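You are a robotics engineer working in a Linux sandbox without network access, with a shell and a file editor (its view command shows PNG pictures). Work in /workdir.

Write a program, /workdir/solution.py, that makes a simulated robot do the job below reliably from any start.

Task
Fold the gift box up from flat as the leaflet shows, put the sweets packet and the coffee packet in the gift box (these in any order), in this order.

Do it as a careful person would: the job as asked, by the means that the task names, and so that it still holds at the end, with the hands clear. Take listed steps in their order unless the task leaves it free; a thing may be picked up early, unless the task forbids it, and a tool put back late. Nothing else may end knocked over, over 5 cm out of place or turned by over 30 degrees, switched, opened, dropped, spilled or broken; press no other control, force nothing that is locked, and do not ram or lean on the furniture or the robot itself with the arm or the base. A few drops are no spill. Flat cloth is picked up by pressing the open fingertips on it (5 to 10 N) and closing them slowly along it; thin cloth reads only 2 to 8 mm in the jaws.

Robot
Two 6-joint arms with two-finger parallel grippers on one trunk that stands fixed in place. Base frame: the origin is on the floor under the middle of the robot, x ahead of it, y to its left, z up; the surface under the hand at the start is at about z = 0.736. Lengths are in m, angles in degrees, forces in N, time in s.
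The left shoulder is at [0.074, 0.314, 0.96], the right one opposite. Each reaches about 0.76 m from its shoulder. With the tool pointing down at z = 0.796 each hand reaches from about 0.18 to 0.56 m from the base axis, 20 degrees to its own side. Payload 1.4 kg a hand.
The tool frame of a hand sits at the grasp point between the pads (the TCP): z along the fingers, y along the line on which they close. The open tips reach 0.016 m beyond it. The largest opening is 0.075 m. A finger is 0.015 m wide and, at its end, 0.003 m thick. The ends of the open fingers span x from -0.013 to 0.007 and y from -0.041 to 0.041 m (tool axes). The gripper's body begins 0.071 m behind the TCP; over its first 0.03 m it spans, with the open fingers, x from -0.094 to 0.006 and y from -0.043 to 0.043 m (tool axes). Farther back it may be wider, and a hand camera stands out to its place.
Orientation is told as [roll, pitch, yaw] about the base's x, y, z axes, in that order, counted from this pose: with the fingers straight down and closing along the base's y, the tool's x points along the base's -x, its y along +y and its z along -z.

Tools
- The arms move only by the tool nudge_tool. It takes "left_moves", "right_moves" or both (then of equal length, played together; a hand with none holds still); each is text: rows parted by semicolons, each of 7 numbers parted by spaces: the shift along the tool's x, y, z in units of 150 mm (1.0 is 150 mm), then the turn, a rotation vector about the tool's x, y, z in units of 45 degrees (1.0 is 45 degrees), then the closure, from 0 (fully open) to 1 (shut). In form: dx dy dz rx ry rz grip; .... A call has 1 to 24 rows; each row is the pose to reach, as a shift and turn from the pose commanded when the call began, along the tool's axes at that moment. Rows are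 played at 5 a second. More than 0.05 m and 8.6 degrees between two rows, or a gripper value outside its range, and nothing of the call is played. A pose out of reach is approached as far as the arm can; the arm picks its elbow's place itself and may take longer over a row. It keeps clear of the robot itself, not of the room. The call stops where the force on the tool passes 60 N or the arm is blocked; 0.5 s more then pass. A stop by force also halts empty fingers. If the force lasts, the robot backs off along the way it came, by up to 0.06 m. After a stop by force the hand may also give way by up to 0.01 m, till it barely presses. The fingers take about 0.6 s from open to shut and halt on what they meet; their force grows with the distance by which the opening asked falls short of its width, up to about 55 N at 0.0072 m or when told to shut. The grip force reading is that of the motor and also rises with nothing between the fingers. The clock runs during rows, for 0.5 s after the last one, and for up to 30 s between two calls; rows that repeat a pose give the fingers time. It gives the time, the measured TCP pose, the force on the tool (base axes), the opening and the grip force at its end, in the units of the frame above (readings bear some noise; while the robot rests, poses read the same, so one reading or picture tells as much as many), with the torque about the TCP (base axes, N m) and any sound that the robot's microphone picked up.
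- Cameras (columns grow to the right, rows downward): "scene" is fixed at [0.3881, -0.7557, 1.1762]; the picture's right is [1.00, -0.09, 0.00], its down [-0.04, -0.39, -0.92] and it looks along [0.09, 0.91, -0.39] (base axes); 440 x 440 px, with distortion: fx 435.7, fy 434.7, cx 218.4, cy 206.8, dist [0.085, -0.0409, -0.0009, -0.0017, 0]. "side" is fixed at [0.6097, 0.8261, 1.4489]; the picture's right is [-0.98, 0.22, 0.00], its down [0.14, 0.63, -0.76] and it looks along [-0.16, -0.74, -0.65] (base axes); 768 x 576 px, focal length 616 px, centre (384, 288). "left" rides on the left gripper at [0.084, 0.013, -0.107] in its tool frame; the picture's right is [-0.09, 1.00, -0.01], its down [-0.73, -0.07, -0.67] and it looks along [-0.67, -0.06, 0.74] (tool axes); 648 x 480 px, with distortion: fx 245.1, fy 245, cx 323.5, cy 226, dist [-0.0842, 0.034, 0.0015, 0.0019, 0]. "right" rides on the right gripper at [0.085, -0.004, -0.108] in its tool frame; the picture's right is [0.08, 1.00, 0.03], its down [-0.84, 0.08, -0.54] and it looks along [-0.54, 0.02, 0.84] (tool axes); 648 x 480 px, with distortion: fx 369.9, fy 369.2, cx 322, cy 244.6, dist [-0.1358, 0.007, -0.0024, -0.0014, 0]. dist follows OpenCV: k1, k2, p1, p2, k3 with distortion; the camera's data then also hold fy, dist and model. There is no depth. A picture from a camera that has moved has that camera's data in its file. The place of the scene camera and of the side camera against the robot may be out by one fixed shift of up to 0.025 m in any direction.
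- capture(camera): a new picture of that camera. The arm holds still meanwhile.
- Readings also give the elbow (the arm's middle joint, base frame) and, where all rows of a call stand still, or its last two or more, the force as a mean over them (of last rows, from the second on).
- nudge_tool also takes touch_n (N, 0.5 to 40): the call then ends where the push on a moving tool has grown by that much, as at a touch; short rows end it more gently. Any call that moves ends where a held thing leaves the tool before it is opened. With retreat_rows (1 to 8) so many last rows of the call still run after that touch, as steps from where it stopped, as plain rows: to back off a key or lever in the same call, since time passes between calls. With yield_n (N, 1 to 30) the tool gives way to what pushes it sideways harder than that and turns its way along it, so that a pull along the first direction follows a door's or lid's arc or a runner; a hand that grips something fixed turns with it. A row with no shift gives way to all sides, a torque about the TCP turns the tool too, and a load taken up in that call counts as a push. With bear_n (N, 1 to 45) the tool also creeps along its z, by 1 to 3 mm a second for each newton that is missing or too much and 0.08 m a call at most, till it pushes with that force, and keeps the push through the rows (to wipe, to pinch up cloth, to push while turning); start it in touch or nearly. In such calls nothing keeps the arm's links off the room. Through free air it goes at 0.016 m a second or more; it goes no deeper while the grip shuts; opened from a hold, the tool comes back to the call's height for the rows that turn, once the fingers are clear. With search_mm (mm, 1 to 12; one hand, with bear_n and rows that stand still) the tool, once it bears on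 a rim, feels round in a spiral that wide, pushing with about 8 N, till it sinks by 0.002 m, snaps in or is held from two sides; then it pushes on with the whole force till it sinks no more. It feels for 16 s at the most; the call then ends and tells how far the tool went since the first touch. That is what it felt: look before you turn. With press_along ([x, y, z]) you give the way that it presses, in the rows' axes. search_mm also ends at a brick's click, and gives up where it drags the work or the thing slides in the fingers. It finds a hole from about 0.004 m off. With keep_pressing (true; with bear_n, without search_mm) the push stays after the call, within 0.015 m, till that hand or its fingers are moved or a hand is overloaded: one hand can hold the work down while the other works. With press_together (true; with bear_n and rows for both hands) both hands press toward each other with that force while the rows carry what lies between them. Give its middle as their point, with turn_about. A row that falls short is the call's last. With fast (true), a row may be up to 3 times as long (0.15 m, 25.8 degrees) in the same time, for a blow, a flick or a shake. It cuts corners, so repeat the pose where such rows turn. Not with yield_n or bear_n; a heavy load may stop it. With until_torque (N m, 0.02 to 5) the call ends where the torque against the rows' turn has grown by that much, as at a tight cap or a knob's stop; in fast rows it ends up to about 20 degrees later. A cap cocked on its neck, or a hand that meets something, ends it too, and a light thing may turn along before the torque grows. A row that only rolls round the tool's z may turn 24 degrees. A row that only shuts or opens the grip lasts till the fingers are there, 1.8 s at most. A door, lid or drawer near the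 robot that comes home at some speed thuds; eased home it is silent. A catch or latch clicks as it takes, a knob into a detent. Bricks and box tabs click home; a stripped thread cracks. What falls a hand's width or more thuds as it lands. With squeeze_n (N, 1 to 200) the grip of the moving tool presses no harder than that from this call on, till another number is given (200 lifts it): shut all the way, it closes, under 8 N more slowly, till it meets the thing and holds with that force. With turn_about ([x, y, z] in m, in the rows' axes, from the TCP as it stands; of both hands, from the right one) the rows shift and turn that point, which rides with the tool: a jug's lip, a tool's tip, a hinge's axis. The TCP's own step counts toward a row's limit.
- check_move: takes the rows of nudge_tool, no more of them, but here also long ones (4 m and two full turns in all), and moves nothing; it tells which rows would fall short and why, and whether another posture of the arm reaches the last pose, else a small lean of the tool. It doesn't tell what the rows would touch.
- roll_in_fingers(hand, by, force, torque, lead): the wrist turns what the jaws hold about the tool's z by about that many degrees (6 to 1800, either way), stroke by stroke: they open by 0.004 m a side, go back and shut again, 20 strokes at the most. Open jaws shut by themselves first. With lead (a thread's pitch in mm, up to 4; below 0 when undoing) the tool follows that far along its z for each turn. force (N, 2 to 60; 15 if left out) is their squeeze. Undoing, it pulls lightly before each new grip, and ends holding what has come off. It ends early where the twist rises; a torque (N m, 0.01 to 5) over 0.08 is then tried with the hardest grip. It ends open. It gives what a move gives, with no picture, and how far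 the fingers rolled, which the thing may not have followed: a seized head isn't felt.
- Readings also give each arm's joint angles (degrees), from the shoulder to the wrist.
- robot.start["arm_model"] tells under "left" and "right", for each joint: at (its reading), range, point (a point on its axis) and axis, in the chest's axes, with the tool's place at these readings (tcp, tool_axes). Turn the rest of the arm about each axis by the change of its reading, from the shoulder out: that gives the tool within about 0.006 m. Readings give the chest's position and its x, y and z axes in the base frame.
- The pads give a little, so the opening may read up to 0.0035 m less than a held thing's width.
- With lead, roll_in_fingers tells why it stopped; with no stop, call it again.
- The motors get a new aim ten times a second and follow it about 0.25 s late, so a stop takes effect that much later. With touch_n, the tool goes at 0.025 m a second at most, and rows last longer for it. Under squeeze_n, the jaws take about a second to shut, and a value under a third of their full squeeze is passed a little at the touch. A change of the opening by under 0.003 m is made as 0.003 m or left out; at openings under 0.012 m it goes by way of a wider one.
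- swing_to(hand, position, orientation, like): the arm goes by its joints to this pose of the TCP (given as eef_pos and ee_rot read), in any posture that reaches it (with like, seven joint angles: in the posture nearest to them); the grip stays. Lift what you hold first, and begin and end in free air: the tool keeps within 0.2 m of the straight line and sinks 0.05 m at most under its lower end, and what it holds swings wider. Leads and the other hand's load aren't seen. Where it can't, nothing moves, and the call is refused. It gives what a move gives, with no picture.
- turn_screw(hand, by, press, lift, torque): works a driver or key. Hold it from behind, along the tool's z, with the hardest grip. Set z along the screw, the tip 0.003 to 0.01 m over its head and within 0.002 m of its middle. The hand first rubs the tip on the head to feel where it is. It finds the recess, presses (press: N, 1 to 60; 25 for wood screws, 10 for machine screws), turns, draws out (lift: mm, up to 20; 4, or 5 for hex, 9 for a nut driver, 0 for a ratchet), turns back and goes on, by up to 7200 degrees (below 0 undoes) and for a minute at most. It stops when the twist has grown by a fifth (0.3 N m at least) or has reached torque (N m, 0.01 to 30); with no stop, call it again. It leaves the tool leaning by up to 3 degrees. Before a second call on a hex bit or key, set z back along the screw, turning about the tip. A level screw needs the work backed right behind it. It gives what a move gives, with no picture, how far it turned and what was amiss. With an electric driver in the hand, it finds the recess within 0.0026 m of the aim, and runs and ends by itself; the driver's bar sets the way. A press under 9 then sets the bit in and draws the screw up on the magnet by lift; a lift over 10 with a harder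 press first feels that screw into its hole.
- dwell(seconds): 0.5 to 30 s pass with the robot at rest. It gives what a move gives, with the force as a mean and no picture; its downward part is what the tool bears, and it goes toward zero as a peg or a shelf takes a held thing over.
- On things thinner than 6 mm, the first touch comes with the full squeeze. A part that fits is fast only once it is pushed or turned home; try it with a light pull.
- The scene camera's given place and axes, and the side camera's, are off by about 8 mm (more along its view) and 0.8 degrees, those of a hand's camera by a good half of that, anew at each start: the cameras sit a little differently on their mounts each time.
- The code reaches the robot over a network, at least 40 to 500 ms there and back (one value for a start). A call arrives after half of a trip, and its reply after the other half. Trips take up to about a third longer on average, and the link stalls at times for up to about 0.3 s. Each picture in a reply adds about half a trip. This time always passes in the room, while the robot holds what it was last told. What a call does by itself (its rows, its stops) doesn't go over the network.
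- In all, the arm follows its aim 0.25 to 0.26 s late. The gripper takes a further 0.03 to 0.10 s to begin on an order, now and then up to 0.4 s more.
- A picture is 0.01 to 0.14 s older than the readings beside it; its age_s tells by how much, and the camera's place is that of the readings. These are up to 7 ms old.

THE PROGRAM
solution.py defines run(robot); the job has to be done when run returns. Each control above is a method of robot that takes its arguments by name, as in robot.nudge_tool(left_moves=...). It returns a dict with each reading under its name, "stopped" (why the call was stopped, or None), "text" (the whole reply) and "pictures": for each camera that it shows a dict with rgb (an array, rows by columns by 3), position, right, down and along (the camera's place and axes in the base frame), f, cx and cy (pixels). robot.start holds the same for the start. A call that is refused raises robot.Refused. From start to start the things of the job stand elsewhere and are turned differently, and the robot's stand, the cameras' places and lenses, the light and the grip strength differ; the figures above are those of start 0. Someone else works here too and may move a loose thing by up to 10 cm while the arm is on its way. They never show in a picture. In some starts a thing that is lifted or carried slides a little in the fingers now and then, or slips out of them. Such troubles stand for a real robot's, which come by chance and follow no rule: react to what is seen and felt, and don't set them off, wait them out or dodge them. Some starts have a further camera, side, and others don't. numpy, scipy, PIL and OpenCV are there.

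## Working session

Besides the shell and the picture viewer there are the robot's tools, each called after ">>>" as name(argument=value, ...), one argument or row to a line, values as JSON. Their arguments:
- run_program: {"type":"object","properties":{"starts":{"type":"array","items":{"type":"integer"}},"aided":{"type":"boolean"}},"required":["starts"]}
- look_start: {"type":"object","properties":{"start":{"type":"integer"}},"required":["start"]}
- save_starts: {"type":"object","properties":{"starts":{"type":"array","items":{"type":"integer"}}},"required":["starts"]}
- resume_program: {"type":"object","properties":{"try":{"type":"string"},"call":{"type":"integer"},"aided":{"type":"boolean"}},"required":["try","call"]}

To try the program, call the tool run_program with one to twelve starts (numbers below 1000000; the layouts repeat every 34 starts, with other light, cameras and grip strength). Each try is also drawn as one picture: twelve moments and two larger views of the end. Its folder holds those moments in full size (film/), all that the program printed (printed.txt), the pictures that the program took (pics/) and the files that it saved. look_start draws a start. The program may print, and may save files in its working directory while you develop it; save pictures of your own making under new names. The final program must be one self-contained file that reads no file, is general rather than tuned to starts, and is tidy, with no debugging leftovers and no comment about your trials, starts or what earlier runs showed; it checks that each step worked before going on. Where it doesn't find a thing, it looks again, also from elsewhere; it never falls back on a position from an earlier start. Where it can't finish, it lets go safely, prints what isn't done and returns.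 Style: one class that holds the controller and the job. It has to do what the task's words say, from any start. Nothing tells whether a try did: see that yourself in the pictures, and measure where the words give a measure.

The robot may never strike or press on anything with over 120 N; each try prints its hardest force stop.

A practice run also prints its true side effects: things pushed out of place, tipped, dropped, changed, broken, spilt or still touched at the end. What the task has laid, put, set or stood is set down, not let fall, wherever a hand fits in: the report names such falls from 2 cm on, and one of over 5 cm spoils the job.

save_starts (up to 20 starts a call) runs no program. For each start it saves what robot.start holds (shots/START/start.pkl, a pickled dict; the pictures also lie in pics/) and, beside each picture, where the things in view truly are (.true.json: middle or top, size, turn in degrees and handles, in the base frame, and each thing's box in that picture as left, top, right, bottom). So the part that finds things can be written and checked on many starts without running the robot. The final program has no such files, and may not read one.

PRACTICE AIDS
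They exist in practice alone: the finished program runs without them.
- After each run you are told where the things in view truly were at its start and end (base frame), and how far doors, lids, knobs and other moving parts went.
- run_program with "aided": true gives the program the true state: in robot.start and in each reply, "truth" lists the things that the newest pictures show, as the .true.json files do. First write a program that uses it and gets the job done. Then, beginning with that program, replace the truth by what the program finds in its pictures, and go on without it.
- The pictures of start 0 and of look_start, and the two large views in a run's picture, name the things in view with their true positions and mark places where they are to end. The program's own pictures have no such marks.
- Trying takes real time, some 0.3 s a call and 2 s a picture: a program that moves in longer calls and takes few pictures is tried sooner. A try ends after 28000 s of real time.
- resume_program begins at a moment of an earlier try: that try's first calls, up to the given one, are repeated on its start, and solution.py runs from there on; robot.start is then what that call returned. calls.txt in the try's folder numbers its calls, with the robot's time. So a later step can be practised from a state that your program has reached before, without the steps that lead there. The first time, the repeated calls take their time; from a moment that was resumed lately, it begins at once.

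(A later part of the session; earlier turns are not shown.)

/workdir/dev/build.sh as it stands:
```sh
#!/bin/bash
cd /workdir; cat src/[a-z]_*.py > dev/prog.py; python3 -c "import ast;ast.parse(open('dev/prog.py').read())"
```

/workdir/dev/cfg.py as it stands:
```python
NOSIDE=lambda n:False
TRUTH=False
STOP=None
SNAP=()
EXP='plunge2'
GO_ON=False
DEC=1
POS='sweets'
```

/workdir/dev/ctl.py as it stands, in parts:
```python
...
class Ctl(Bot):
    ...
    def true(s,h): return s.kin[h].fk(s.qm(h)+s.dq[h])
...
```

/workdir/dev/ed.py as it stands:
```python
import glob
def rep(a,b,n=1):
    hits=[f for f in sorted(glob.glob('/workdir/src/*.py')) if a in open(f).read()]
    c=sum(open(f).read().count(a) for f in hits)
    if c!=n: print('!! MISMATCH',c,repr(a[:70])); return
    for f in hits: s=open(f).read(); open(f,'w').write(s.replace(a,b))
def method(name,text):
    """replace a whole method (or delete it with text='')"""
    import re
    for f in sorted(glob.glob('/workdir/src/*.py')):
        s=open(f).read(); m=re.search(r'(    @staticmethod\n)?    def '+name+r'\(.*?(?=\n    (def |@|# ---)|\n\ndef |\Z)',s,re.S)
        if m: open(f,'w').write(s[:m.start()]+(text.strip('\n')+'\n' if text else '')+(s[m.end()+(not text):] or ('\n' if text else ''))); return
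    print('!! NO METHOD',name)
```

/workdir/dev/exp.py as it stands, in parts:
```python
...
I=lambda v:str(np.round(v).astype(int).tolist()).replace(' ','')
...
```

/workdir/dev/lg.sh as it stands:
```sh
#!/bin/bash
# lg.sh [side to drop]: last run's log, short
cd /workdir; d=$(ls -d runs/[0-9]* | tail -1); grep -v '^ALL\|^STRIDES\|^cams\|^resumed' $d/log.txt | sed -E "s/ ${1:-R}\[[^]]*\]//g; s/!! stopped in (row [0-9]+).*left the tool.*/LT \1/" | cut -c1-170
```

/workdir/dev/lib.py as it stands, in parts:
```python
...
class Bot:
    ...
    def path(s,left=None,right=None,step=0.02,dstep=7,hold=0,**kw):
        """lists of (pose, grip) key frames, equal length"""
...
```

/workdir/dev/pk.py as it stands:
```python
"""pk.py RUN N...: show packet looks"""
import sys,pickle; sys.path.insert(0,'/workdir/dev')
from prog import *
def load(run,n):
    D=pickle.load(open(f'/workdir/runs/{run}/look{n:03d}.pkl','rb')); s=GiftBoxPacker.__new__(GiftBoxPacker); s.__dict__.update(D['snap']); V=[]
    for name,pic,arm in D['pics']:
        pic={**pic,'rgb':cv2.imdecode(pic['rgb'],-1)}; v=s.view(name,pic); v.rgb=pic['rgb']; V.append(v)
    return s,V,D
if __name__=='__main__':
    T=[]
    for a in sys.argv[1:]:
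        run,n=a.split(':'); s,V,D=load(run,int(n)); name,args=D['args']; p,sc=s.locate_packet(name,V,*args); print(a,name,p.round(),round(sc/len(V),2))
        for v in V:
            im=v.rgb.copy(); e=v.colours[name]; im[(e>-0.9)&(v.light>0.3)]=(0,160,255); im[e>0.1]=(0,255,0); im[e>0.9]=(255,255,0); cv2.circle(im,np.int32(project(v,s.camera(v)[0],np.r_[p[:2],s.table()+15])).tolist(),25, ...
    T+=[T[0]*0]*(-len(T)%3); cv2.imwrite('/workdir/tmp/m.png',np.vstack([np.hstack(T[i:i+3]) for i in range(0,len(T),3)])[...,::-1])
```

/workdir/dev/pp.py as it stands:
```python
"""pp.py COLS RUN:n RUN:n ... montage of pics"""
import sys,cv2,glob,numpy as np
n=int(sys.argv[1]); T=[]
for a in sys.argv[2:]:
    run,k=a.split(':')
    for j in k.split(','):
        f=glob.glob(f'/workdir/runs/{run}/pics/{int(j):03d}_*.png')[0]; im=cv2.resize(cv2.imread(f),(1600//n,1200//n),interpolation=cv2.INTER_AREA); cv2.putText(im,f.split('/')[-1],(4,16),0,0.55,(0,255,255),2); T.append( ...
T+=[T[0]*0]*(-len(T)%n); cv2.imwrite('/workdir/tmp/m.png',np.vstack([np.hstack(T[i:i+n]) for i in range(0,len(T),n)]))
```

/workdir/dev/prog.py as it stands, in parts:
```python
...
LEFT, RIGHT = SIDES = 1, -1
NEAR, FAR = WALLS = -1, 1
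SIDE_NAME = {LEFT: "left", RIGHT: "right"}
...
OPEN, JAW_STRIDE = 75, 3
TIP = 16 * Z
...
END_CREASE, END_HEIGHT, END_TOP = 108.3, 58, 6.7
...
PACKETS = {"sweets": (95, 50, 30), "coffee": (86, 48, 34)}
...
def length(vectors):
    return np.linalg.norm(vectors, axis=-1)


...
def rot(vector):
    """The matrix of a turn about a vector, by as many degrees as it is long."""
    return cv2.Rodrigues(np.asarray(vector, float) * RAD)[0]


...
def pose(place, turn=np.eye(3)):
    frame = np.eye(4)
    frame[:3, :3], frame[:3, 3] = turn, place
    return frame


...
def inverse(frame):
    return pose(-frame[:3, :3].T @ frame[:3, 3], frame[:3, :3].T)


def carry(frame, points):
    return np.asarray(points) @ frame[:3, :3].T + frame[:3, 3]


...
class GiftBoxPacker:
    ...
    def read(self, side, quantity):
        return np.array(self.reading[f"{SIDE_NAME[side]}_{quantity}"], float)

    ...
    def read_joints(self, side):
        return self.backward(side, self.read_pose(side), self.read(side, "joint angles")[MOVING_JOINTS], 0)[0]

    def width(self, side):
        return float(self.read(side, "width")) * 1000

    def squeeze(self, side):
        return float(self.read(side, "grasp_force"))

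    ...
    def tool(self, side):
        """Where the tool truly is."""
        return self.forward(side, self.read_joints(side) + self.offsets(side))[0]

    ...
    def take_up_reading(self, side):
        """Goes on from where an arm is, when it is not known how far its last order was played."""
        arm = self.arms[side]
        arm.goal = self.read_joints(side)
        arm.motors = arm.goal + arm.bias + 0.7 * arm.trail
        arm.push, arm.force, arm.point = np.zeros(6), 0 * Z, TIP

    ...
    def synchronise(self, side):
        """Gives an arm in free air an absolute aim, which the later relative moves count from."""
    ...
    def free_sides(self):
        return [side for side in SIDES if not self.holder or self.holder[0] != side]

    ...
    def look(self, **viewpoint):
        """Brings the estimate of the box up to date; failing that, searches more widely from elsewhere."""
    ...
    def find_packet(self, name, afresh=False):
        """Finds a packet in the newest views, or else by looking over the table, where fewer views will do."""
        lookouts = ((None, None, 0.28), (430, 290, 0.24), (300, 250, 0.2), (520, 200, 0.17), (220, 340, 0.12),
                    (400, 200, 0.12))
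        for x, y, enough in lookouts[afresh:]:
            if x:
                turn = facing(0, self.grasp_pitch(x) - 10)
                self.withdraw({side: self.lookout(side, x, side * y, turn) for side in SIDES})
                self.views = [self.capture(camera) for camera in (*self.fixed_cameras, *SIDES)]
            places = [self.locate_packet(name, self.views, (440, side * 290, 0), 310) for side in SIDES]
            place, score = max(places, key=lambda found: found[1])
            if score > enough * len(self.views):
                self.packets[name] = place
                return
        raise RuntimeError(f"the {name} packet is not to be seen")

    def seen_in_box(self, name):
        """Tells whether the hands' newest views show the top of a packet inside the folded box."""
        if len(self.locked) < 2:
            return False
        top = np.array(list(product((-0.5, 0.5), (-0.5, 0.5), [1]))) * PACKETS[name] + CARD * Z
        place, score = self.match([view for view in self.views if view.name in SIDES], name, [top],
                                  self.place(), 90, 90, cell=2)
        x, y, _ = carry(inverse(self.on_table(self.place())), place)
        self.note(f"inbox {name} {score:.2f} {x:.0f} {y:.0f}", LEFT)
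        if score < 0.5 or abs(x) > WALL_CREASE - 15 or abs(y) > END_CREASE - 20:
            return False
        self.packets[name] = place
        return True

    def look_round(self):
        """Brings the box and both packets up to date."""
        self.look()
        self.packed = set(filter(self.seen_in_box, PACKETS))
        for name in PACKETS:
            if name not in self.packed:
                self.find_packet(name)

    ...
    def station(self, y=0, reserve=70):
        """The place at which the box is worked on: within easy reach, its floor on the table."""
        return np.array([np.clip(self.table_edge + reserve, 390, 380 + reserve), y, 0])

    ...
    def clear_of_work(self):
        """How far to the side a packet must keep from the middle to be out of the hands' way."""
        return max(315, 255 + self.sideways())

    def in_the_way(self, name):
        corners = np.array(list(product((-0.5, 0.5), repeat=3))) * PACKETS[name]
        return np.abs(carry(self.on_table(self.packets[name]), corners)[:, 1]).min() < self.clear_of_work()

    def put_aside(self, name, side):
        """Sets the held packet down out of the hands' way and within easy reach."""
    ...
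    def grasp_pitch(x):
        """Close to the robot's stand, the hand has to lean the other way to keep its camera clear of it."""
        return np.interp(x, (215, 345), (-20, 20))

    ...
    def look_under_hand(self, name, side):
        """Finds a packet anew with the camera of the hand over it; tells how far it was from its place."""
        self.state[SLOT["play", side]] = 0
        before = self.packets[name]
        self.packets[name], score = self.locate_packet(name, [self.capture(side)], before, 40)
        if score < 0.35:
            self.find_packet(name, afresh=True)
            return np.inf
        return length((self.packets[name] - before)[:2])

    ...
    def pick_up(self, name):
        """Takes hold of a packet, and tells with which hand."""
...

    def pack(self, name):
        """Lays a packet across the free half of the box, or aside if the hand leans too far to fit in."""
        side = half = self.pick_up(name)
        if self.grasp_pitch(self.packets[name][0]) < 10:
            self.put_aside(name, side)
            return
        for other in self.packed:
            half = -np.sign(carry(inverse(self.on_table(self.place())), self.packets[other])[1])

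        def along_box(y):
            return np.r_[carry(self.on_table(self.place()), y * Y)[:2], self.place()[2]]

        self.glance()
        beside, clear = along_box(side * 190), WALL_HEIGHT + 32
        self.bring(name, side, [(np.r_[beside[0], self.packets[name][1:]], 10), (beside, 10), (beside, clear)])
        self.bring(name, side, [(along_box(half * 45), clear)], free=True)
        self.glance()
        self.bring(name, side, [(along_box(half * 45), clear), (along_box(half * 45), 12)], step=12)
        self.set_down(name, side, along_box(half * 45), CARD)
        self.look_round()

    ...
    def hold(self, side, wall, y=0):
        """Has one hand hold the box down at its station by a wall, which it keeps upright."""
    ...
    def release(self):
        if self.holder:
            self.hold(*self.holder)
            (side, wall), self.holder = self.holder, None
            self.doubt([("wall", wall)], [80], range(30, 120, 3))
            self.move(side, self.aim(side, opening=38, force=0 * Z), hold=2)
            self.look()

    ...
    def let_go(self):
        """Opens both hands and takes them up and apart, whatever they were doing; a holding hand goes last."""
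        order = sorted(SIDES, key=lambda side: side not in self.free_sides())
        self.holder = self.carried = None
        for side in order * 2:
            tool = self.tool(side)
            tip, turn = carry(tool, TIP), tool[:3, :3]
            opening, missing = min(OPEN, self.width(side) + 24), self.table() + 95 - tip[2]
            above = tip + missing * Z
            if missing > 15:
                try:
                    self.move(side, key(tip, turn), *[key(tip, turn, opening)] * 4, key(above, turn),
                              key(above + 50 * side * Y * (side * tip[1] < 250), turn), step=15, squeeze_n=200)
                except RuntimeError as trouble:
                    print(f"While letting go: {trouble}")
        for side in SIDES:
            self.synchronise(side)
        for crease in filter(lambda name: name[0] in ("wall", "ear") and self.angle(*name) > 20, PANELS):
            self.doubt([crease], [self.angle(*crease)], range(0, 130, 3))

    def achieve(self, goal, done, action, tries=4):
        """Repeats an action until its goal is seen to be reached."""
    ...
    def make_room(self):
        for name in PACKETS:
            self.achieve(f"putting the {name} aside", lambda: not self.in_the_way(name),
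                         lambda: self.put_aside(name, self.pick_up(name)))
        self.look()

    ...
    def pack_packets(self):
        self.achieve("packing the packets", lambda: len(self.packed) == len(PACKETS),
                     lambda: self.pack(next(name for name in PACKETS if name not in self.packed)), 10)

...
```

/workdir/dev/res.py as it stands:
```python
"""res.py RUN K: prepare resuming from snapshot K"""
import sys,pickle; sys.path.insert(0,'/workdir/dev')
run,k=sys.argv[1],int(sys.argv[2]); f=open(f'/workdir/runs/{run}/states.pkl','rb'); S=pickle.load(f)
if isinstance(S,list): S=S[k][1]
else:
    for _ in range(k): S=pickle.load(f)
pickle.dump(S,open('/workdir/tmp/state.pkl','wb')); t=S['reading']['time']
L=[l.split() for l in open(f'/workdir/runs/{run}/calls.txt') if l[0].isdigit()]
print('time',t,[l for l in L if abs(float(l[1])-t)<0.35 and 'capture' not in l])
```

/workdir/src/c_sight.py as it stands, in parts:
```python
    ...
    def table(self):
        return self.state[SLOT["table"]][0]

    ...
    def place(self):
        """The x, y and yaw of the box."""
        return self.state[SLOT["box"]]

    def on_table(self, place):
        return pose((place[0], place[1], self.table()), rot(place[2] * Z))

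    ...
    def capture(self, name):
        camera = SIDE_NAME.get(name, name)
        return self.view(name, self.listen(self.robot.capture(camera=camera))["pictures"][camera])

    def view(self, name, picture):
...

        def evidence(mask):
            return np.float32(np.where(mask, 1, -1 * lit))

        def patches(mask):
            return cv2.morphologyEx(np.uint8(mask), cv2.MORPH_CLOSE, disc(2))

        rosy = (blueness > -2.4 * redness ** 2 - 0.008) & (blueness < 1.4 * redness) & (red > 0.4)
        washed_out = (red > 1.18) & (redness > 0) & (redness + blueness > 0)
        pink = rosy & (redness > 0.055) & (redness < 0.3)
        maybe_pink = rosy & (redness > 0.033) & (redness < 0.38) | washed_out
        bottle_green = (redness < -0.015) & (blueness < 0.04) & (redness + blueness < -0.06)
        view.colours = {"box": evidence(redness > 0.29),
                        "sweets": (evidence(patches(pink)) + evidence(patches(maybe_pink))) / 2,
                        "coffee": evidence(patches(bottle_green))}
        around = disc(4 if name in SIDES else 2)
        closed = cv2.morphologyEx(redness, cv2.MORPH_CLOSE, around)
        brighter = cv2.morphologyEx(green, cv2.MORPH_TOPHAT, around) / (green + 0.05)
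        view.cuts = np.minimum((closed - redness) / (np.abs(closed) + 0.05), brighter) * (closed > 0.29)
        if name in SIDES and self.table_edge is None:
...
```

View /workdir/tmp/m.png

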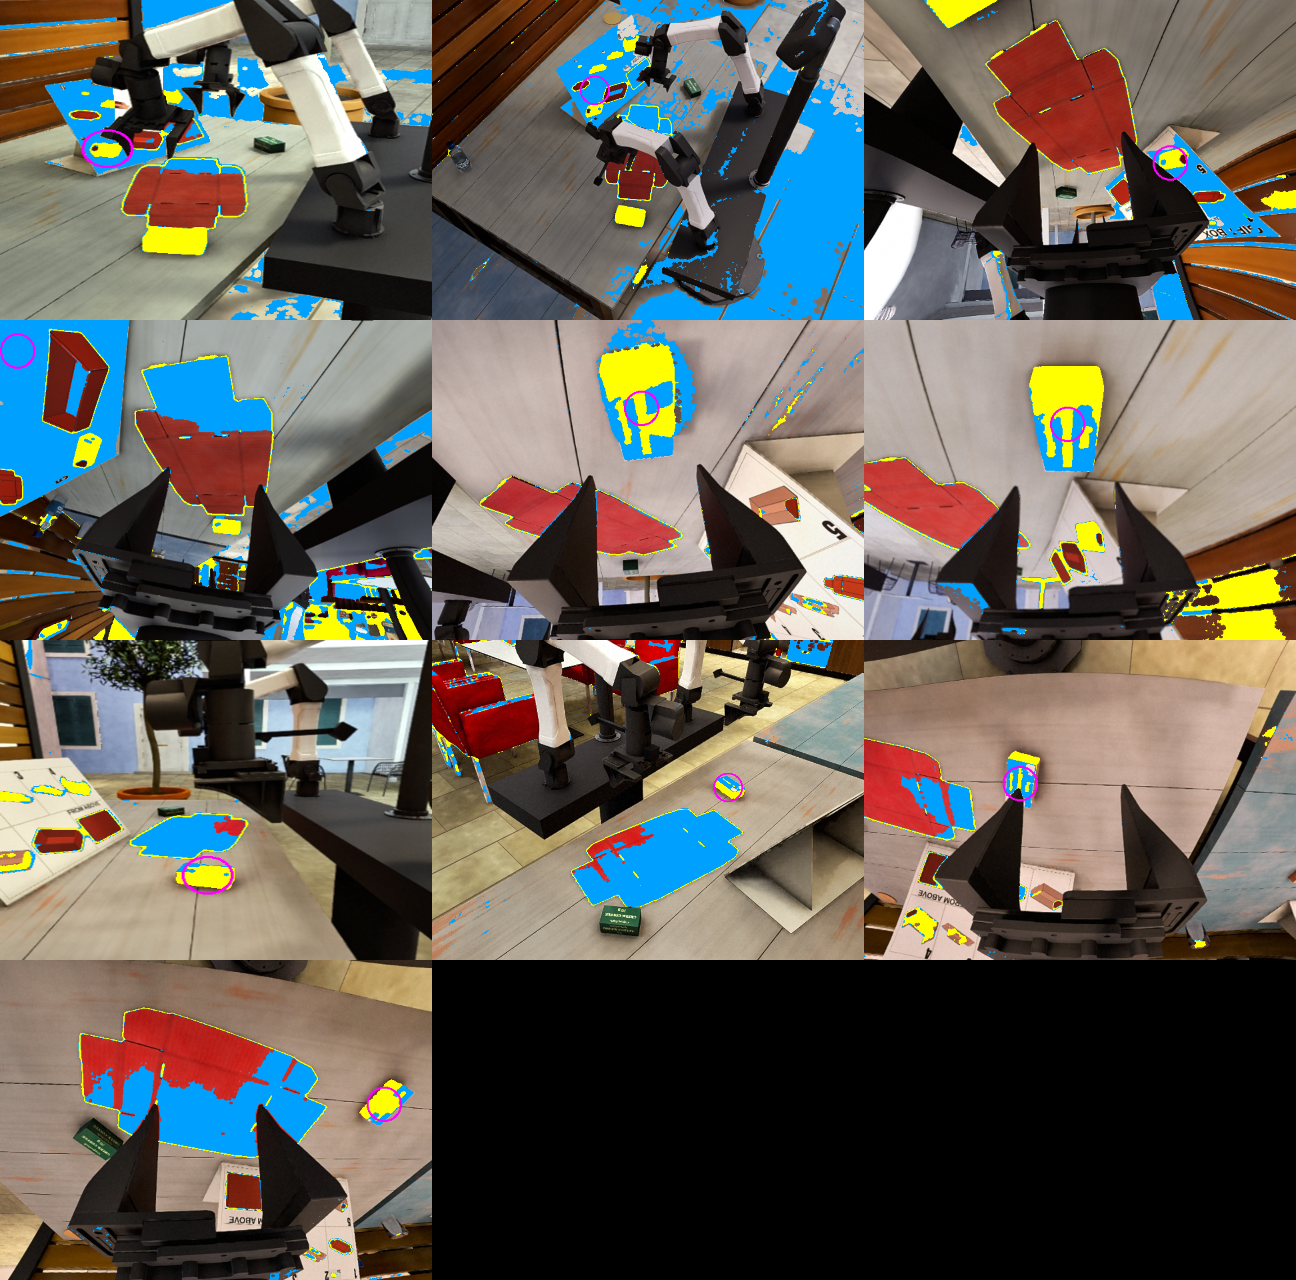

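```bash
cd /workdir; python3 - <<'E'
import glob,json,numpy as np
P=[];L=[]
for f in glob.glob('shots/*/pics/000_s*.true.json'):
    for t in json.load(open(f))['things']:
        if 'packet' in t['name']: P.append(t['centre'][:2])
        if 'leaflet' in t['name']: L.append(t['centre'][:2])
print(np.min(P,0),np.max(P,0),np.min(L,0))
E
cat runs/128_start163/printed.txt; ls runs/128_start163/pics | grep png | sed 's/.png//' | awk -F_ '$1>440' | tr '\n' ' '
```

```text
[ 0.223 -0.51 ] [0.678 0.45 ] [ 0.679 -0.265]
Setback with packing the packets: the coffee packet has slipped out
Setback with packing the packets: a finger came down on the coffee packet
Setback with packing the packets: a finger came down on the coffee packet
Setback with packing the packets: a finger came down on the coffee packet
Setback with packing the packets: a finger came down on the coffee packet
Setback with packing the packets: a finger came down on the coffee packet
Setback with packing the packets: a finger came down on the coffee packet
Setback with packing the packets: a finger came down on the coffee packet
Setback with packing the packets: a finger came down on the coffee packet
Stopped: packing the packets did not succeed. Not done: pack packets
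455_scene 456_side 457_left 458_right 461_scene 462_side 463_left 464_right 471_scene 472_side 473_left 474_right 478_right 499_scene 500_side 501_left 502_right 505_scene 506_side 507_left 508_right 514_scene 515_side 516_left 517_right 521_right 529_scene 530_side 531_left 532_right 536_right 544_scene 545_side 546_left 547_right 551_right 559_scene 560_side 561_left 562_right 566_right 574_scene 575_side 576_left 577_right 581_right 589_scene 590_side 591_left 592_right 596_right 604_scene 605_side 606_left 607_right 611_right 619_scene 620_side 621_left 622_right 626_right 634_scene 635_side 636_left 637_right 
```

```bash
cd /workdir; python3 dev/pp.py 4 128_start163:478,499,500,502,505,506,507,508,514,515,521,536
```

```text
(no output)
```

View /workdir/tmp/m.png

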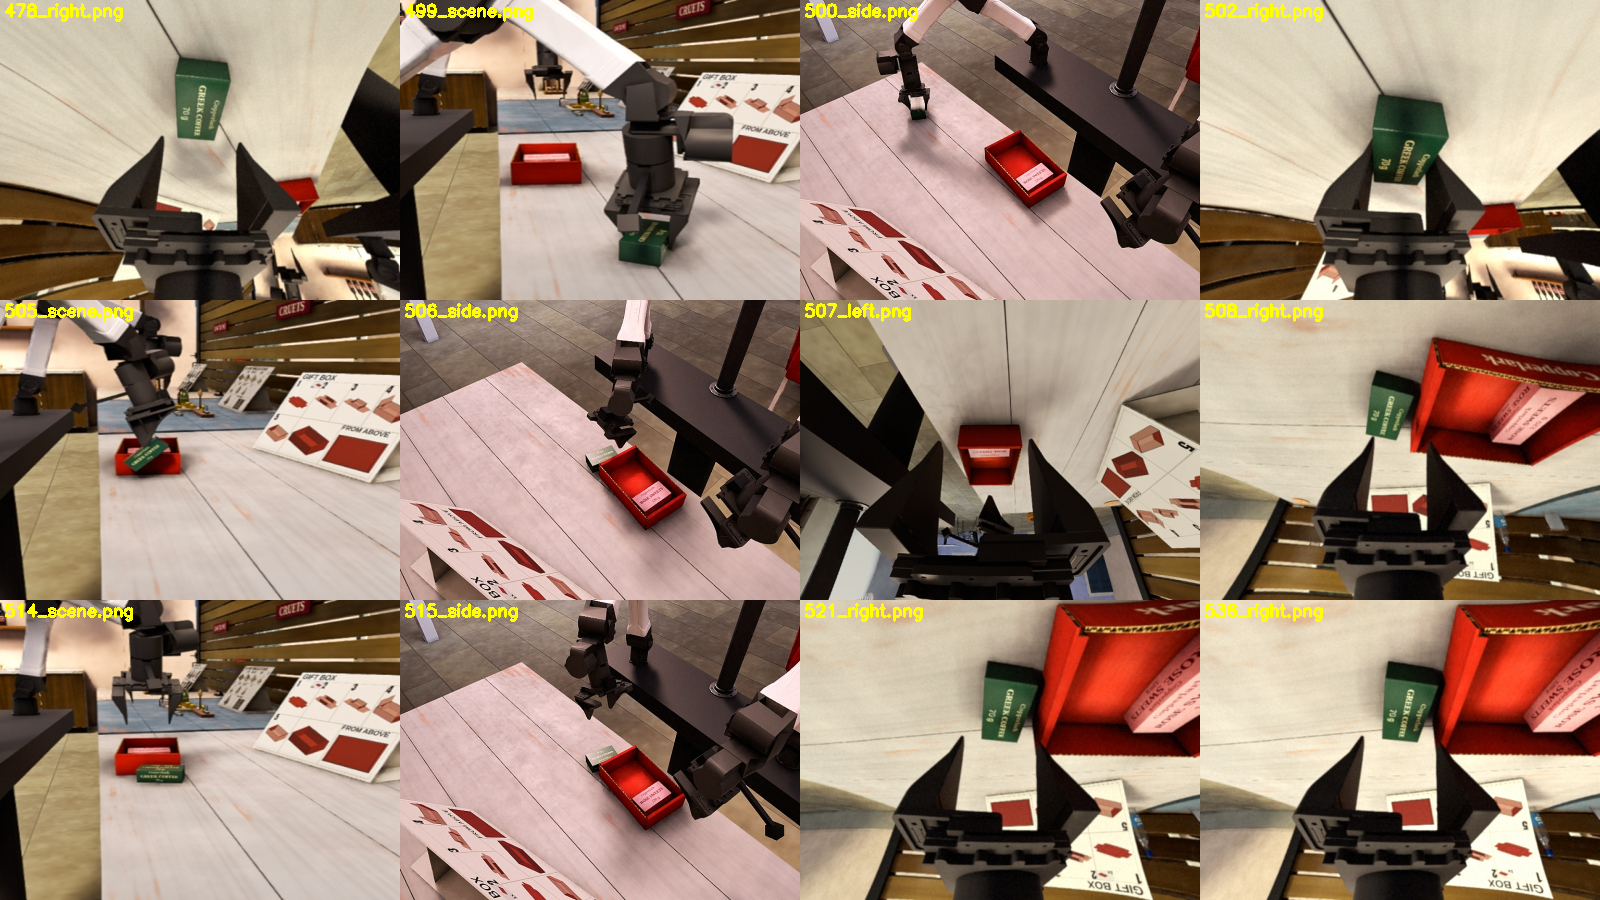

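```bash
cd /workdir; cat > dev/held.py <<'E'
"""pairs of glance pictures (gripped, over the box)"""
import glob,json,cv2,numpy as np,pickle
Q=[]
for d in sorted(glob.glob('/workdir/runs/12[08]_*')+glob.glob('/workdir/runs/132_*')):
    F=sorted(glob.glob(d+'/pics/*_left.json')+glob.glob(d+'/pics/*_right.json'))
    for h in('left','right'):
        H=[f for f in F if h in f]
        for a,b in zip(H,H[1:]):
            za,zb=(json.load(open(f))['position'][2] for f in(a,b)); na,nb=(int(f.split('/')[-1].split('_')[0]) for f in(a,b))
            if na>300 and za<0.86 and 0.06<zb-za<0.11 and nb-na<9: Q.append((a,b))
pickle.dump(Q,open('/workdir/tmp/held.pkl','wb')); T=[]
for a,b in Q:
    P=[]
    for f in(a,b):
        c=json.load(open(f)); im=cv2.imread(f[:-4]+'png'); k=c['f']; P.append(cv2.resize(cv2.getRectSubPix(im,(int(.8*k),int(1.1*k)),(c['cx'],c['cy']-0.05*k)),(80,110),interpolation=cv2.INTER_AREA))
    T.append(cv2.putText(np.hstack(P),a.split('/')[3][9:],(2,10),0,.4,(0,0,255)))
T+=[T[0]*0]*(-len(T)%10); cv2.imwrite('/workdir/tmp/m.png',np.vstack([np.hstack(T[i:i+10]) for i in range(0,len(T),10)])); print(len(Q))
E
python3 dev/held.py
```

```text
46
```

View /workdir/tmp/m.png

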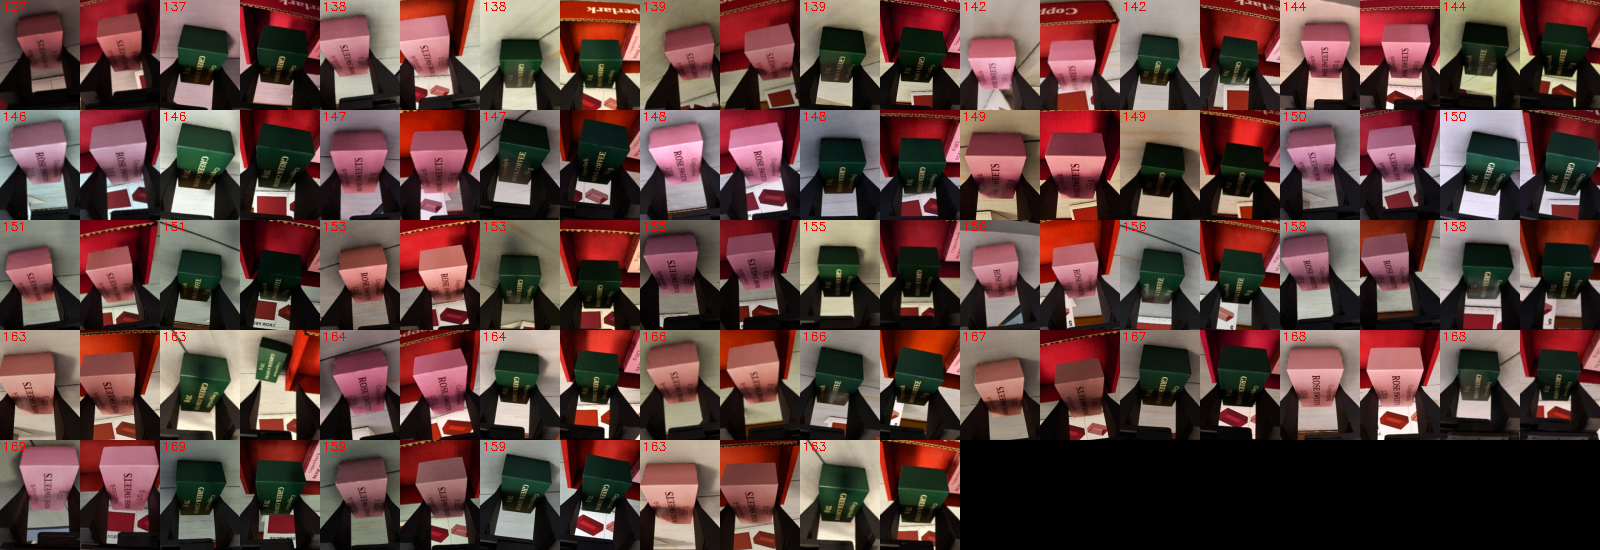

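```bash
cd /workdir; cat > dev/calls.sh <<'E'
#!/bin/bash
awk -v a=$2 -v b=$3 '$1>=a&&$1<=b{printf "%s:%s%s ", $1,$2,($4=="capture"?"C":($4=="swing_to"?"S":""))}' /workdir/runs/$1/calls.txt; echo
E
chmod +x dev/calls.sh; for s in 163 155 164; do grep swing runs/128_start$s/calls.txt | head -8 | cut -d' ' -f1 | tr '\n' ' '; echo; done; n=$(grep swing runs/128_start163/calls.txt | sed -n 3p | cut -d' ' -f1); dev/calls.sh 128_start163 $((n-40)) $((n+2))
```

```text
1 2 475 476 490 491 505 506 
1 2 36 37 613 614 664 665 
1 2 481 482 
435:737.2 436:737.5C 437:737.9C 438:738.3C 439:738.6C 440:742.4 441:746.6 442:749.9 443:750.2C 444:752.4 445:753.4 446:755.1 447:756.3 448:757.6 449:759.0 450:760.4 451:761.8 452:763.1 453:764.5 454:765.9 455:767.3 456:768.6 457:770.0 458:771.3 459:772.7 460:774.1 461:775.5 462:776.9 463:777.1C 464:777.5C 465:777.9C 466:778.2C 467:783.7 468:785.6 469:785.9C 470:786.3C 471:786.7C 472:787.0C 473:791.0 474:794.8 475:795.8S 476:796.7S 477:800.8 
```

```bash
cd /workdir; grep -A12 'under.*coffee' runs/132_start163/log.txt | tail -13 | sed -E 's/ [LRW]\[[^]]*\]//g' | cut -c1-220; cat >> dev/exp.py <<'E'
def carrytest(s,side=RIGHT,name='coffee'):
    old={h:s.read_joints(h) for h in SIDES}; s.reading=s.robot.start
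    for h in SIDES: arm=s.arms[h]; d=s.read_joints(h)-old[h]; arm.goal=arm.goal+d; arm.motors=arm.motors+d
    H=SIDE_NAME[side]
    def st(tag):
        s.robot.capture(camera=H); t=s.th[name+' packet']; P=pose(np.array(t['centre'])*1e3,rot(t['yaw']*Z)); T=inverse(P)@s.tool(side)
        s.log(tag,t['centre'],t['yaw'],t['tilt'],t['size'],'tip',I(carry(T,TIP)),'y',T[:3,1].round(2),s.width(side),s.squeeze(side))
    s.log(s.reading['text'][-700:]); st('start')
    for _ in range(3): s.reading=s.robot.dwell(seconds=2); st('dwell')
E
sed -i "s/^EXP=.*/EXP='carrytest'/" dev/cfg.py; k=$(grep gripped runs/132_start163/log.txt | tail -1 | sed -E 's/ *([0-9]+).*/\1/'); python3 dev/res.py 132_start163 $k
```

```text
under46 coffee [495,-457,61] 0.82 err[4,-1,-1]
  101[lowered] 791s m[0,0,0] |r [114,-458,21] lag[-2,2,-2] F[0,0,3] w75 g0.0
ALL 72.0 68.0 64.0 61.0 58.0 54.0 57.0 53.0 56.0 52.0 55.0 51.4@2.5 54.4
STRIDES 13 57.0 53.0 56.0 52.0 55.0 51.4@2.5 54.4 W [0.052, 0.053]
  102[gripped] 815s m[0,0,0] |r [115,-456,9] lag[-3,0,0] F[0,0,3] w51 g5.0
look47 815s q0.93 [383,-1,0] err[4,0,0] z2 TRUE
  103[brought] 821s m[0,0,0] |r [0,-188,96] lag[0,-2,3] F[-1,-1,-5] w51 g4.6
  104[brought] 823s m[0,0,0] |r [-2,-44,94] lag[2,-1,6] F[-5,-5,-2] w51 g5.0
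look48 823s q0.90 [383,-1,0] err[4,0,0] z2 TRUE
  105[brought] 828s m[0,0,0] |r [-3,-50,21] lag[3,5,0] F[-2,1,1] w51 g4.8
  106[brought] 829s m[0,0,0] |r [-3,-45,11] lag[3,0,-3] F[0,0,4] w51 g4.6
  107[set down] 829s m[0,0,0] |r [-3,-45,11] lag[3,0,-3] F[0,0,4] w51 g4.6
look49 837s q0.95 [383,-1,0] err[4,0,0] z2 TRUE
time 814.6 [['488', '814.6', 's', 'nudge_tool']]
```

>>> resume_program(
  try="128_start163",
  call=462,
  aided=true,
)

```text
start 163: the program ran to its end; ended at 787 s after 7 calls; force stops 0; side effects: gift coffee is still touched; picture: runs/138_start163/film.png
truly, at the start (base frame, m): gift box middle [0.452, -0.063, 0.733], turned -60.0 degrees; sweets packet middle [0.336, 0.217, 0.747], turned -155.0 degrees; gift box inside top [0.456, -0.061, 0.734], turned -60.0 degrees; coffee packet middle [0.491, -0.456, 0.749], turned 62.0 degrees; gift box left wall top middle [0.367, 0.084, 0.733], turned to 0.0 degrees (shut 90.0, open 0.0); gift box left inner wall middle [0.351, 0.111, 0.733], turned to 0.0 degrees (shut 90.0, open 0.0); gift box left outer wall middle [0.383, 0.056, 0.733], turned to 0.0 degrees (shut 90.0, open 0.0); gift box left front ear middle [0.303, 0.006, 0.733], turned to 0.0 degrees (shut 90.0, open 0.0); gift box right front ear middle [0.438, -0.227, 0.733], turned to 0.0 degrees (shut 90.0, open 0.0); gift box front wall middle [0.369, -0.111, 0.733], turned to 0.0 degrees (shut 90.0, open 0.0); gift box left back ear middle [0.466, 0.1, 0.733], turned to 0.0 degrees (shut 90.0, open 0.0); gift box right outer wall middle [0.521, -0.182, 0.733], turned to 0.0 degrees (shut 90.0, open 0.0); gift box right wall top middle [0.537, -0.21, 0.733], turned to 0.0 degrees (shut 90.0, open 0.0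); gift box right inner wall middle [0.553, -0.238, 0.733], turned to 0.0 degrees (shut 90.0, open 0.0); gift box back wall middle [0.535, -0.015, 0.733], turned to 0.0 degrees (shut 90.0, open 0.0); gift box right back ear middle [0.601, -0.133, 0.733], turned to 0.0 degrees (shut 90.0, open 0.0)
truly, at the end (base frame, m): gift box middle [0.37, -0.005, 0.733], turned -92.0 degrees; sweets packet middle [0.369, 0.044, 0.75], turned -179.0 degrees; gift box inside top [0.374, -0.005, 0.734], turned -92.0 degrees; coffee packet middle [0.492, -0.456, 0.749], turned 62.0 degrees; gift box left wall top middle [0.373, 0.101, 0.791], turned to 89.4 degrees (shut 90.0, open 0.0); gift box left outer wall middle [0.373, 0.104, 0.762], turned to 89.5 degrees (shut 90.0, open 0.0); gift box left back ear middle [0.41, 0.1, 0.761], turned to 89.6 degrees (shut 90.0, open 0.0); gift box left inner wall middle [0.373, 0.097, 0.762], turned to 89.9 degrees (shut 90.0, open 0.0); gift box left front ear middle [0.336, 0.102, 0.761], turned to 89.6 degrees (shut 90.0, open 0.0); gift box right back ear middle [0.404, -0.111, 0.761], turned to 89.6 degrees (shut 90.0, open 0.0); gift box right outer wall middle [0.367, -0.113, 0.762], turned to 89.5 degrees (shut 90.0, open 0.0); gift box right wall top middle [0.367, -0.11, 0.791], turned to 89.9 degrees (shut 90.0, open 0.0); gift box right inner wall middle [0.367, -0.106, 0.762], turned to 89.4 degrees (shut 90.0, open 0.0); gift box right front ear middle [0.33, -0.109, 0.761], turned to 89.6 degrees (shut 90.0, open 0.0); gift box back wall middle [0.437, -0.006, 0.762], turned to 89.2 degrees (shut 90.0, open 0.0); gift box front wall middle [0.303, -0.003, 0.762], turned to 89.4 degrees (shut 90.0, open 0.0)
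truly, parts that move: gift box left wall top turns from 90 (shut) to 0 (open) degrees: 0 at the start, 0 to 98.2 on the way, 89.4 at the end; gift box left inner wall turns from 90 (shut) to 0 (open) degrees: 0 at the start, 0 to 106.5 on the way, 89.9 at the end; gift box left outer wall turns from 90 (shut) to 0 (open) degrees: 0 at the start, 0 to 90.2 on the way, 89.5 at the end; gift box left front ear turns from 90 (shut) to 0 (open) degrees: 0 at the start, -22.1 to 146.2 on the way, 89.6 at the end; gift box right front ear turns from 90 (shut) to 0 (open) degrees: 0 at the start, -22.1 to 147.4 on the way, 89.6 at the end; gift box front wall turns from 90 (shut) to 0 (open) degrees: 0 at the start, 0 to 146.2 on the way, 89.4 at the end; gift box left back ear turns from 90 (shut) to 0 (open) degrees: 0 at the start, 0 to 154.8 on the way, 89.6 at the end; gift box right outer wall turns from 90 (shut) to 0 (open) degrees: 0 at the start, 0 to 90.5 on the way, 89.5 at the end
```

```bash
cd /workdir; dev/lg.sh | grep -v '^left\|^chest\|elbow' | head -50
```

```text
an force: [-6.82, -2.85, -2.29]
right_eef_pos: [0.4911, -0.4585, 0.7531]
right_ee_rot: [1.2, -21.4, 62.8]
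right_force: [-0.6, 1.2, 3.7]
right_mean force: [-0.63, 0.74, 2.89]
right_wrist_torque: [-0.04, 0.14, 0.1]
right_width: 0.0518
right_grasp_force: 3.6
right_joint angles: [-22.7, 54.7, 0.0, 76.1, 48.7, 68.6, -85.6]
right joints allow a turn about the tool's z of: [210.0, -30.0]
start [0.492, -0.456, 0.749] 62.0 0 [0.091, 0.052, 0.035] tip [2,-6,-7] y [-0.03  1.   -0.01] 51.8 3.6
dwell [0.492, -0.456, 0.749] 62.0 0 [0.091, 0.052, 0.035] tip [2,-6,-7] y [-0.03  1.   -0.01] 51.8 4.1
dwell [0.492, -0.456, 0.749] 62.0 0 [0.091, 0.052, 0.035] tip [2,-6,-7] y [-0.03  1.   -0.01] 51.8 3.9
dwell [0.492, -0.456, 0.749] 62.0 0 [0.091, 0.052, 0.035] tip [2,-6,-7] y [-0.03  1.   -0.01] 51.8 4.0
```

```bash
cd /workdir; cat > tmp/e.py <<'E'
import sys; sys.path.insert(0,'/workdir/dev')
from ed import *
rep("""        washed_out = (red > 1.18) & (redness > 0) & (redness + blueness > 0)
        pink = rosy & (redness > 0.055) & (redness < 0.3)
        maybe_pink = rosy & (redness > 0.033) & (redness < 0.38) | washed_out
""","""        washed_out = (red > 1.18) & (redness > 0) & (redness + blueness > 0)
        pink = rosy & (redness > 0.055) & (redness < 0.3)
        maybe_pink = (rosy & (redness > 0.033) | washed_out) & (redness < 0.37)
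""")
rep("(440, side * 290, 0), 310)","(410, side * 300, 0), 305)")
rep("if score < 0.5 or abs(x)","if score < 0.38 or abs(x)")
rep("        if score < 0.35:\n","        if score < 0.28:\n")
rep('''    def in_the_way(self, name):
        corners = np.array(list(product((-0.5, 0.5), repeat=3))) * PACKETS[name]
        return np.abs(carry(self.on_table(self.packets[name]), corners)[:, 1]).min() < self.clear_of_work()
''','''    def distance_aside(self, name, place):
        """How far a packet's nearest corner lies to the side of a place."""
        corners = np.array(list(product((-0.5, 0.5), repeat=3))) * PACKETS[name]
        return np.abs(carry(inverse(self.on_table(place)) @ self.on_table(self.packets[name]), corners)[:, 1]).min()
''')
rep('''            self.achieve(f"putting the {name} aside", lambda: not self.in_the_way(name),
''','''            self.achieve(f"putting the {name} aside",
                         lambda: self.distance_aside(name, self.station()) >= self.clear_of_work(),
''')
rep('''    def pack(self, name):
        """Lays a packet across the free half of the box, or aside if the hand leans too far to fit in."""
        side = half = self.pick_up(name)
        if self.grasp_pitch(self.packets[name][0]) < 10:
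            self.put_aside(name, side)
            return
        for other in self.packed:
            half = -np.sign(carry(inverse(self.on_table(self.place())), self.packets[other])[1])
''','''    def side_of_box(self, name):
        return LEFT if carry(inverse(self.on_table(self.place())), self.packets[name])[1] > 0 else RIGHT

    def replace_box(self, side, detour):
        """Takes the folded box back to its station; a detour to one side pushes away what lies against it there."""
        self.hold(side, NEAR if self.place()[0] > self.station()[0] - 35 else FAR, detour)
        self.release()
        self.look_round()

    def pack(self, name):
        """Lays a packet across the free half of the box, or aside if the hand leans too far to fit in."""
        half = -self.side_of_box(*self.packed) if self.packed else self.side_of_box(name)
        crowded = self.distance_aside(name, self.place()) < END_CREASE + 38
        if crowded or length(self.place() - self.station()) > 60:
            self.replace_box(half, crowded * self.side_of_box(name) * 80)
            return
        side = self.pick_up(name)
        if self.grasp_pitch(self.packets[name][0]) < 10:
            self.put_aside(name, side)
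            return
''')
rep('''        """Opens both hands and takes them up and apart, whatever they were doing; a holding hand goes last."""
        order = sorted(SIDES, key=lambda side: side not in self.free_sides())
        self.holder = self.carried = None
        for side in order * 2:
            tool = self.tool(side)
            tip, turn = carry(tool, TIP), tool[:3, :3]
''','''        """Opens both hands and takes them up and apart, whatever they were doing.

        A carried packet is lowered first, and the hand that holds the box goes last.
        """
        order = sorted(SIDES, key=lambda side: side not in self.free_sides())
        carrying = self.carried is not None
        self.holder = self.carried = None
        for side in order * 2:
            tool = self.tool(side)
            tip, turn = carry(tool, TIP), tool[:3, :3]
            if carrying and self.squeeze(side) > 1.5:
                tip[2] = self.table() + 9
''')
E
python3 tmp/e.py; dev/build.sh; cat >> dev/exp.py <<'E'
def repack(s):
    s.reading=s.robot.start; s.carried=None
    for h in SIDES: s.take_up_reading(h); s.arms[h].opening=OPEN; s.synchronise(h)
    s.look_round(); s.pack_packets()
E
sed -i "s/^EXP=.*/EXP='repack'/" dev/cfg.py
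```

```text
(no output)
```

>>> resume_program(
  try="128_start163",
  call=476,
  aided=true,
)

```text
start 163: the program ran to its end; ended at 909 s after 86 calls; force stops 0; side effects: none; picture: runs/139_start163/film.png
truly, at the start (base frame, m): gift box middle [0.452, -0.063, 0.733], turned -60.0 degrees; sweets packet middle [0.336, 0.217, 0.747], turned -155.0 degrees; gift box inside top [0.456, -0.061, 0.734], turned -60.0 degrees; coffee packet middle [0.491, -0.456, 0.749], turned 62.0 degrees; gift box left wall top middle [0.367, 0.084, 0.733], turned to 0.0 degrees (shut 90.0, open 0.0); gift box left inner wall middle [0.351, 0.111, 0.733], turned to 0.0 degrees (shut 90.0, open 0.0); gift box left outer wall middle [0.383, 0.056, 0.733], turned to 0.0 degrees (shut 90.0, open 0.0); gift box left front ear middle [0.303, 0.006, 0.733], turned to 0.0 degrees (shut 90.0, open 0.0); gift box right front ear middle [0.438, -0.227, 0.733], turned to 0.0 degrees (shut 90.0, open 0.0); gift box front wall middle [0.369, -0.111, 0.733], turned to 0.0 degrees (shut 90.0, open 0.0); gift box left back ear middle [0.466, 0.1, 0.733], turned to 0.0 degrees (shut 90.0, open 0.0); gift box right outer wall middle [0.521, -0.182, 0.733], turned to 0.0 degrees (shut 90.0, open 0.0); gift box right wall top middle [0.537, -0.21, 0.733], turned to 0.0 degrees (shut 90.0, open 0.0); gift box right inner wall middle [0.553, -0.238, 0.733], turned to 0.0 degrees (shut 90.0, open 0.0); gift box back wall middle [0.535, -0.015, 0.733], turned to 0.0 degrees (shut 90.0, open 0.0); gift box right back ear middle [0.601, -0.133, 0.733], turned to 0.0 degrees (shut 90.0, open 0.0)
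truly, at the end (base frame, m): gift box middle [0.378, -0.011, 0.733], turned -93.0 degrees; sweets packet middle [0.379, 0.038, 0.75], turned 180.0 degrees; gift box inside top [0.382, -0.011, 0.734], turned -93.0 degrees; coffee packet middle [0.369, -0.057, 0.751], turned -3.0 degrees; gift box right wall top middle [0.372, -0.116, 0.791], turned to 89.7 degrees (shut 90.0, open 0.0); gift box left wall top middle [0.384, 0.094, 0.791], turned to 89.3 degrees (shut 90.0, open 0.0); gift box left outer wall middle [0.384, 0.098, 0.762], turned to 89.5 degrees (shut 90.0, open 0.0); gift box right outer wall middle [0.372, -0.119, 0.762], turned to 89.5 degrees (shut 90.0, open 0.0); gift box left inner wall middle [0.383, 0.09, 0.762], turned to 90.0 degrees (shut 90.0, open 0.0); gift box right inner wall middle [0.372, -0.112, 0.762], turned to 89.6 degrees (shut 90.0, open 0.0); gift box right back ear middle [0.409, -0.118, 0.761], turned to 89.6 degrees (shut 90.0, open 0.0); gift box left front ear middle [0.346, 0.096, 0.761], turned to 89.6 degrees (shut 90.0, open 0.0); gift box left back ear middle [0.421, 0.092, 0.761], turned to 89.6 degrees (shut 90.0, open 0.0); gift box right front ear middle [0.335, -0.114, 0.761], turned to 89.6 degrees (shut 90.0, open 0.0); gift box back wall middle [0.445, -0.014, 0.762], turned to 89.4 degrees (shut 90.0, open 0.0); gift box front wall middle [0.311, -0.007, 0.762], turned to 88.9 degrees (shut 90.0, open 0.0)
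truly, parts that move: gift box left wall top turns from 90 (shut) to 0 (open) degrees: 0 at the start, 0 to 89.4 on the way, 89.3 at the end; gift box left inner wall turns from 90 (shut) to 0 (open) degrees: 0 at the start, 0 to 90 on the way, 90 at the end; gift box left outer wall turns from 90 (shut) to 0 (open) degrees: 0 at the start, 0 to 89.5 on the way, 89.5 at the end; gift box left front ear turns from 90 (shut) to 0 (open) degrees: 0 at the start, 0 to 89.6 on the way, 89.6 at the end; gift box right front ear turns from 90 (shut) to 0 (open) degrees: 0 at the start, 0 to 89.8 on the way, 89.6 at the end; gift box front wall turns from 90 (shut) to 0 (open) degrees: 0 at the start, 0 to 89.5 on the way, 88.9 at the end; gift box left back ear turns from 90 (shut) to 0 (open) degrees: 0 at the start, 0 to 89.6 on the way, 89.6 at the end; gift box right outer wall turns from 90 (shut) to 0 (open) degrees: 0 at the start, 0 to 90.2 on the way, 89.5 at the end
```

```bash
cd /workdir; dev/lg.sh '[LRW]' | head -60
```

```text
look47 803s q0.88 [381,76,-3] err[5,1,0] z2 TRUE
  0[inbox sweets 1.12 5 60] 803s m[0,0,0] |l [1,37,-2] lag[1,-3,1] F[-5,3,-2] w75 g0.0
  1[inbox coffee -0.26 93 -85] 803s m[0,0,0] |l [1,37,-2] lag[1,-3,1] F[-5,3,-2] w75 g0.0
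find49 coffee [402,-80,-10] [0.03, 0.43] err[5,-3,1]
== 2 packing the packets
  3[pinched] 814s m[1,1,1] |r [-66,-59,35] lag[-2,-1,-1] F[-6,-5,2] w2 g51.2
look50 821s q0.86 [385,-81,0] err[5,0,0] z2 TRUE
look51 828s q0.90 [388,-7,0] err[4,1,0] z2 TRUE
look52 835s q0.92 [383,-11,-3] err[5,0,0] z2 TRUE
look53 838s q0.93 [383,-11,-3] err[5,0,0] z2 TRUE
  4[inbox sweets 0.70 25 58] 838s m[0,0,0] |l [-4,108,1] lag[-1,1,0] F[7,0,2] w75 g0.0
  5[inbox coffee -0.29 88 35] 838s m[0,0,0] |l [-4,108,1] lag[-1,1,0] F[7,0,2] w75 g0.0
find55 coffee [416,-216,0] [0.03, 0.47] err[6,1,0]
== 6 packing the packets
under56 coffee [417,-220,-3] 0.84 err[7,-3,-3]
  7[lowered] 855s m[0,0,0] |r [50,-205,21] lag[-4,-1,-2] F[0,2,4] w75 g0.2
  8[gripped] 888s m[0,0,0] |r [51,-209,10] lag[-4,2,-1] F[0,2,3] w51 g8.9
look57 888s q0.91 [382,-11,-3] err[4,0,0] z2 TRUE
  9[brought] 892s m[0,0,0] |r [4,-190,99] lag[-4,0,0] F[1,0,-5] w51 g7.6
  10[brought] 894s m[0,0,0] |r [0,-44,96] lag[0,-1,3] F[-7,-5,-2] w51 g8.4
look58 894s q0.89 [382,-11,-3] err[4,0,0] z2 TRUE
  11[brought] 898s m[0,0,0] |r [-1,-47,21] lag[1,2,0] F[1,-1,1] w51 g8.0
  12[brought] 900s m[0,0,0] |r [0,-46,14] lag[1,1,-6] F[-2,0,5] w51 g6.6
  13[set down] 900s m[0,0,0] |r [0,-46,14] lag[1,1,-6] F[-2,0,5] w51 g6.6
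look59 908s q0.96 [382,-11,-3] err[4,0,0] z2 TRUE
  14[inbox sweets 0.83 22 39] 908s m[0,0,0] |l [-5,112,-1] lag[-1,0,0] F[-6,3,-1] w75 g0.0
  15[inbox coffee 1.45 -7 -54] 908s m[0,0,0] |l [-5,112,-1] lag[-1,0,0] F[-6,3,-1] w75 g0.0
```

```bash
cd /workdir; cat > dev/inbox.py <<'E'
import sys,glob,re; sys.path.insert(0,'/workdir/dev')
from pk import *
R=[]
for f in sorted(glob.glob('/workdir/runs/*/log.txt')):
    run=f.split('/')[-2]; t=open(f).read()
    if 'inbox sweets' not in t: continue
    L=[(m[1],float(m[2])>0.5) for m in re.finditer(r'look(\d+) .*\n.*inbox sweets ([-\d.]+)',t)][-1:]+[(m[1],False) for m in re.finditer(r'look(\d+) .*\n== \d+ packing',t)][:1]
    if run[:3]=='139': L.append((53,True))
    for n,true in L:
        try: s,V,D=load(run,int(n))
        except Exception: continue
        s.views=V; o=[]; s.note=lambda t,_:o.append(t); s.locked={1,-1}; s.seen_in_box('sweets'); R.append((true,float(o[0].split()[2]),o[0].split()[3:],run,V))
R.sort(key=lambda r:r[:2]); print([r[1] for r in R if not r[0]]); print([(r[1],r[2][0]) for r in R if r[0]])
T=[]
for r in [r for r in R if r[0]][:3]+[r for r in R if not r[0]][-1:]:
    for v in r[4][-2:]:
        im=v.rgb.copy(); e=v.colours['sweets']; im[(e>-0.9)&(v.light>0.3)]=(0,160,255); im[e>0.9]=(255,255,0); T+=[cv2.resize(i[:340,120:520],(300,255)) for i in(v.rgb,im)]
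cv2.imwrite('/workdir/tmp/m.png',np.vstack([np.hstack(T[i:i+4]) for i in range(0,len(T),4)])[...,::-1])
E
python3 dev/inbox.py
```

```text
[-0.47, -0.47, -0.41, -0.39, -0.36, -0.36, -0.35, -0.34, -0.34, -0.33, -0.33, -0.33, -0.31, -0.31, -0.29, -0.29, -0.28, -0.28, -0.27, -0.27, -0.26, -0.26, -0.25, -0.25, -0.24, -0.18, -0.18, -0.12]
[(0.7, '27'), (0.86, '22'), (0.98, '22'), (1.0, '30'), (1.02, '-4'), (1.1, '-16'), (1.23, '2'), (1.24, '1'), (1.28, '1'), (1.28, '4'), (1.29, '3'), (1.29, '-2'), (1.3, '1'), (1.31, '-2'), (1.31, '0'), (1.32, '-4'), (1.32, '-2'), (1.35, '7'), (1.4, '3'), (1.4, '-8'), (1.41, '-2'), (1.41, '2'), (1.43, '8'), (1.46, '2'), (1.47, '-3'), (1.48, '2'), (1.5, '-4'), (1.55, '-6')]
```

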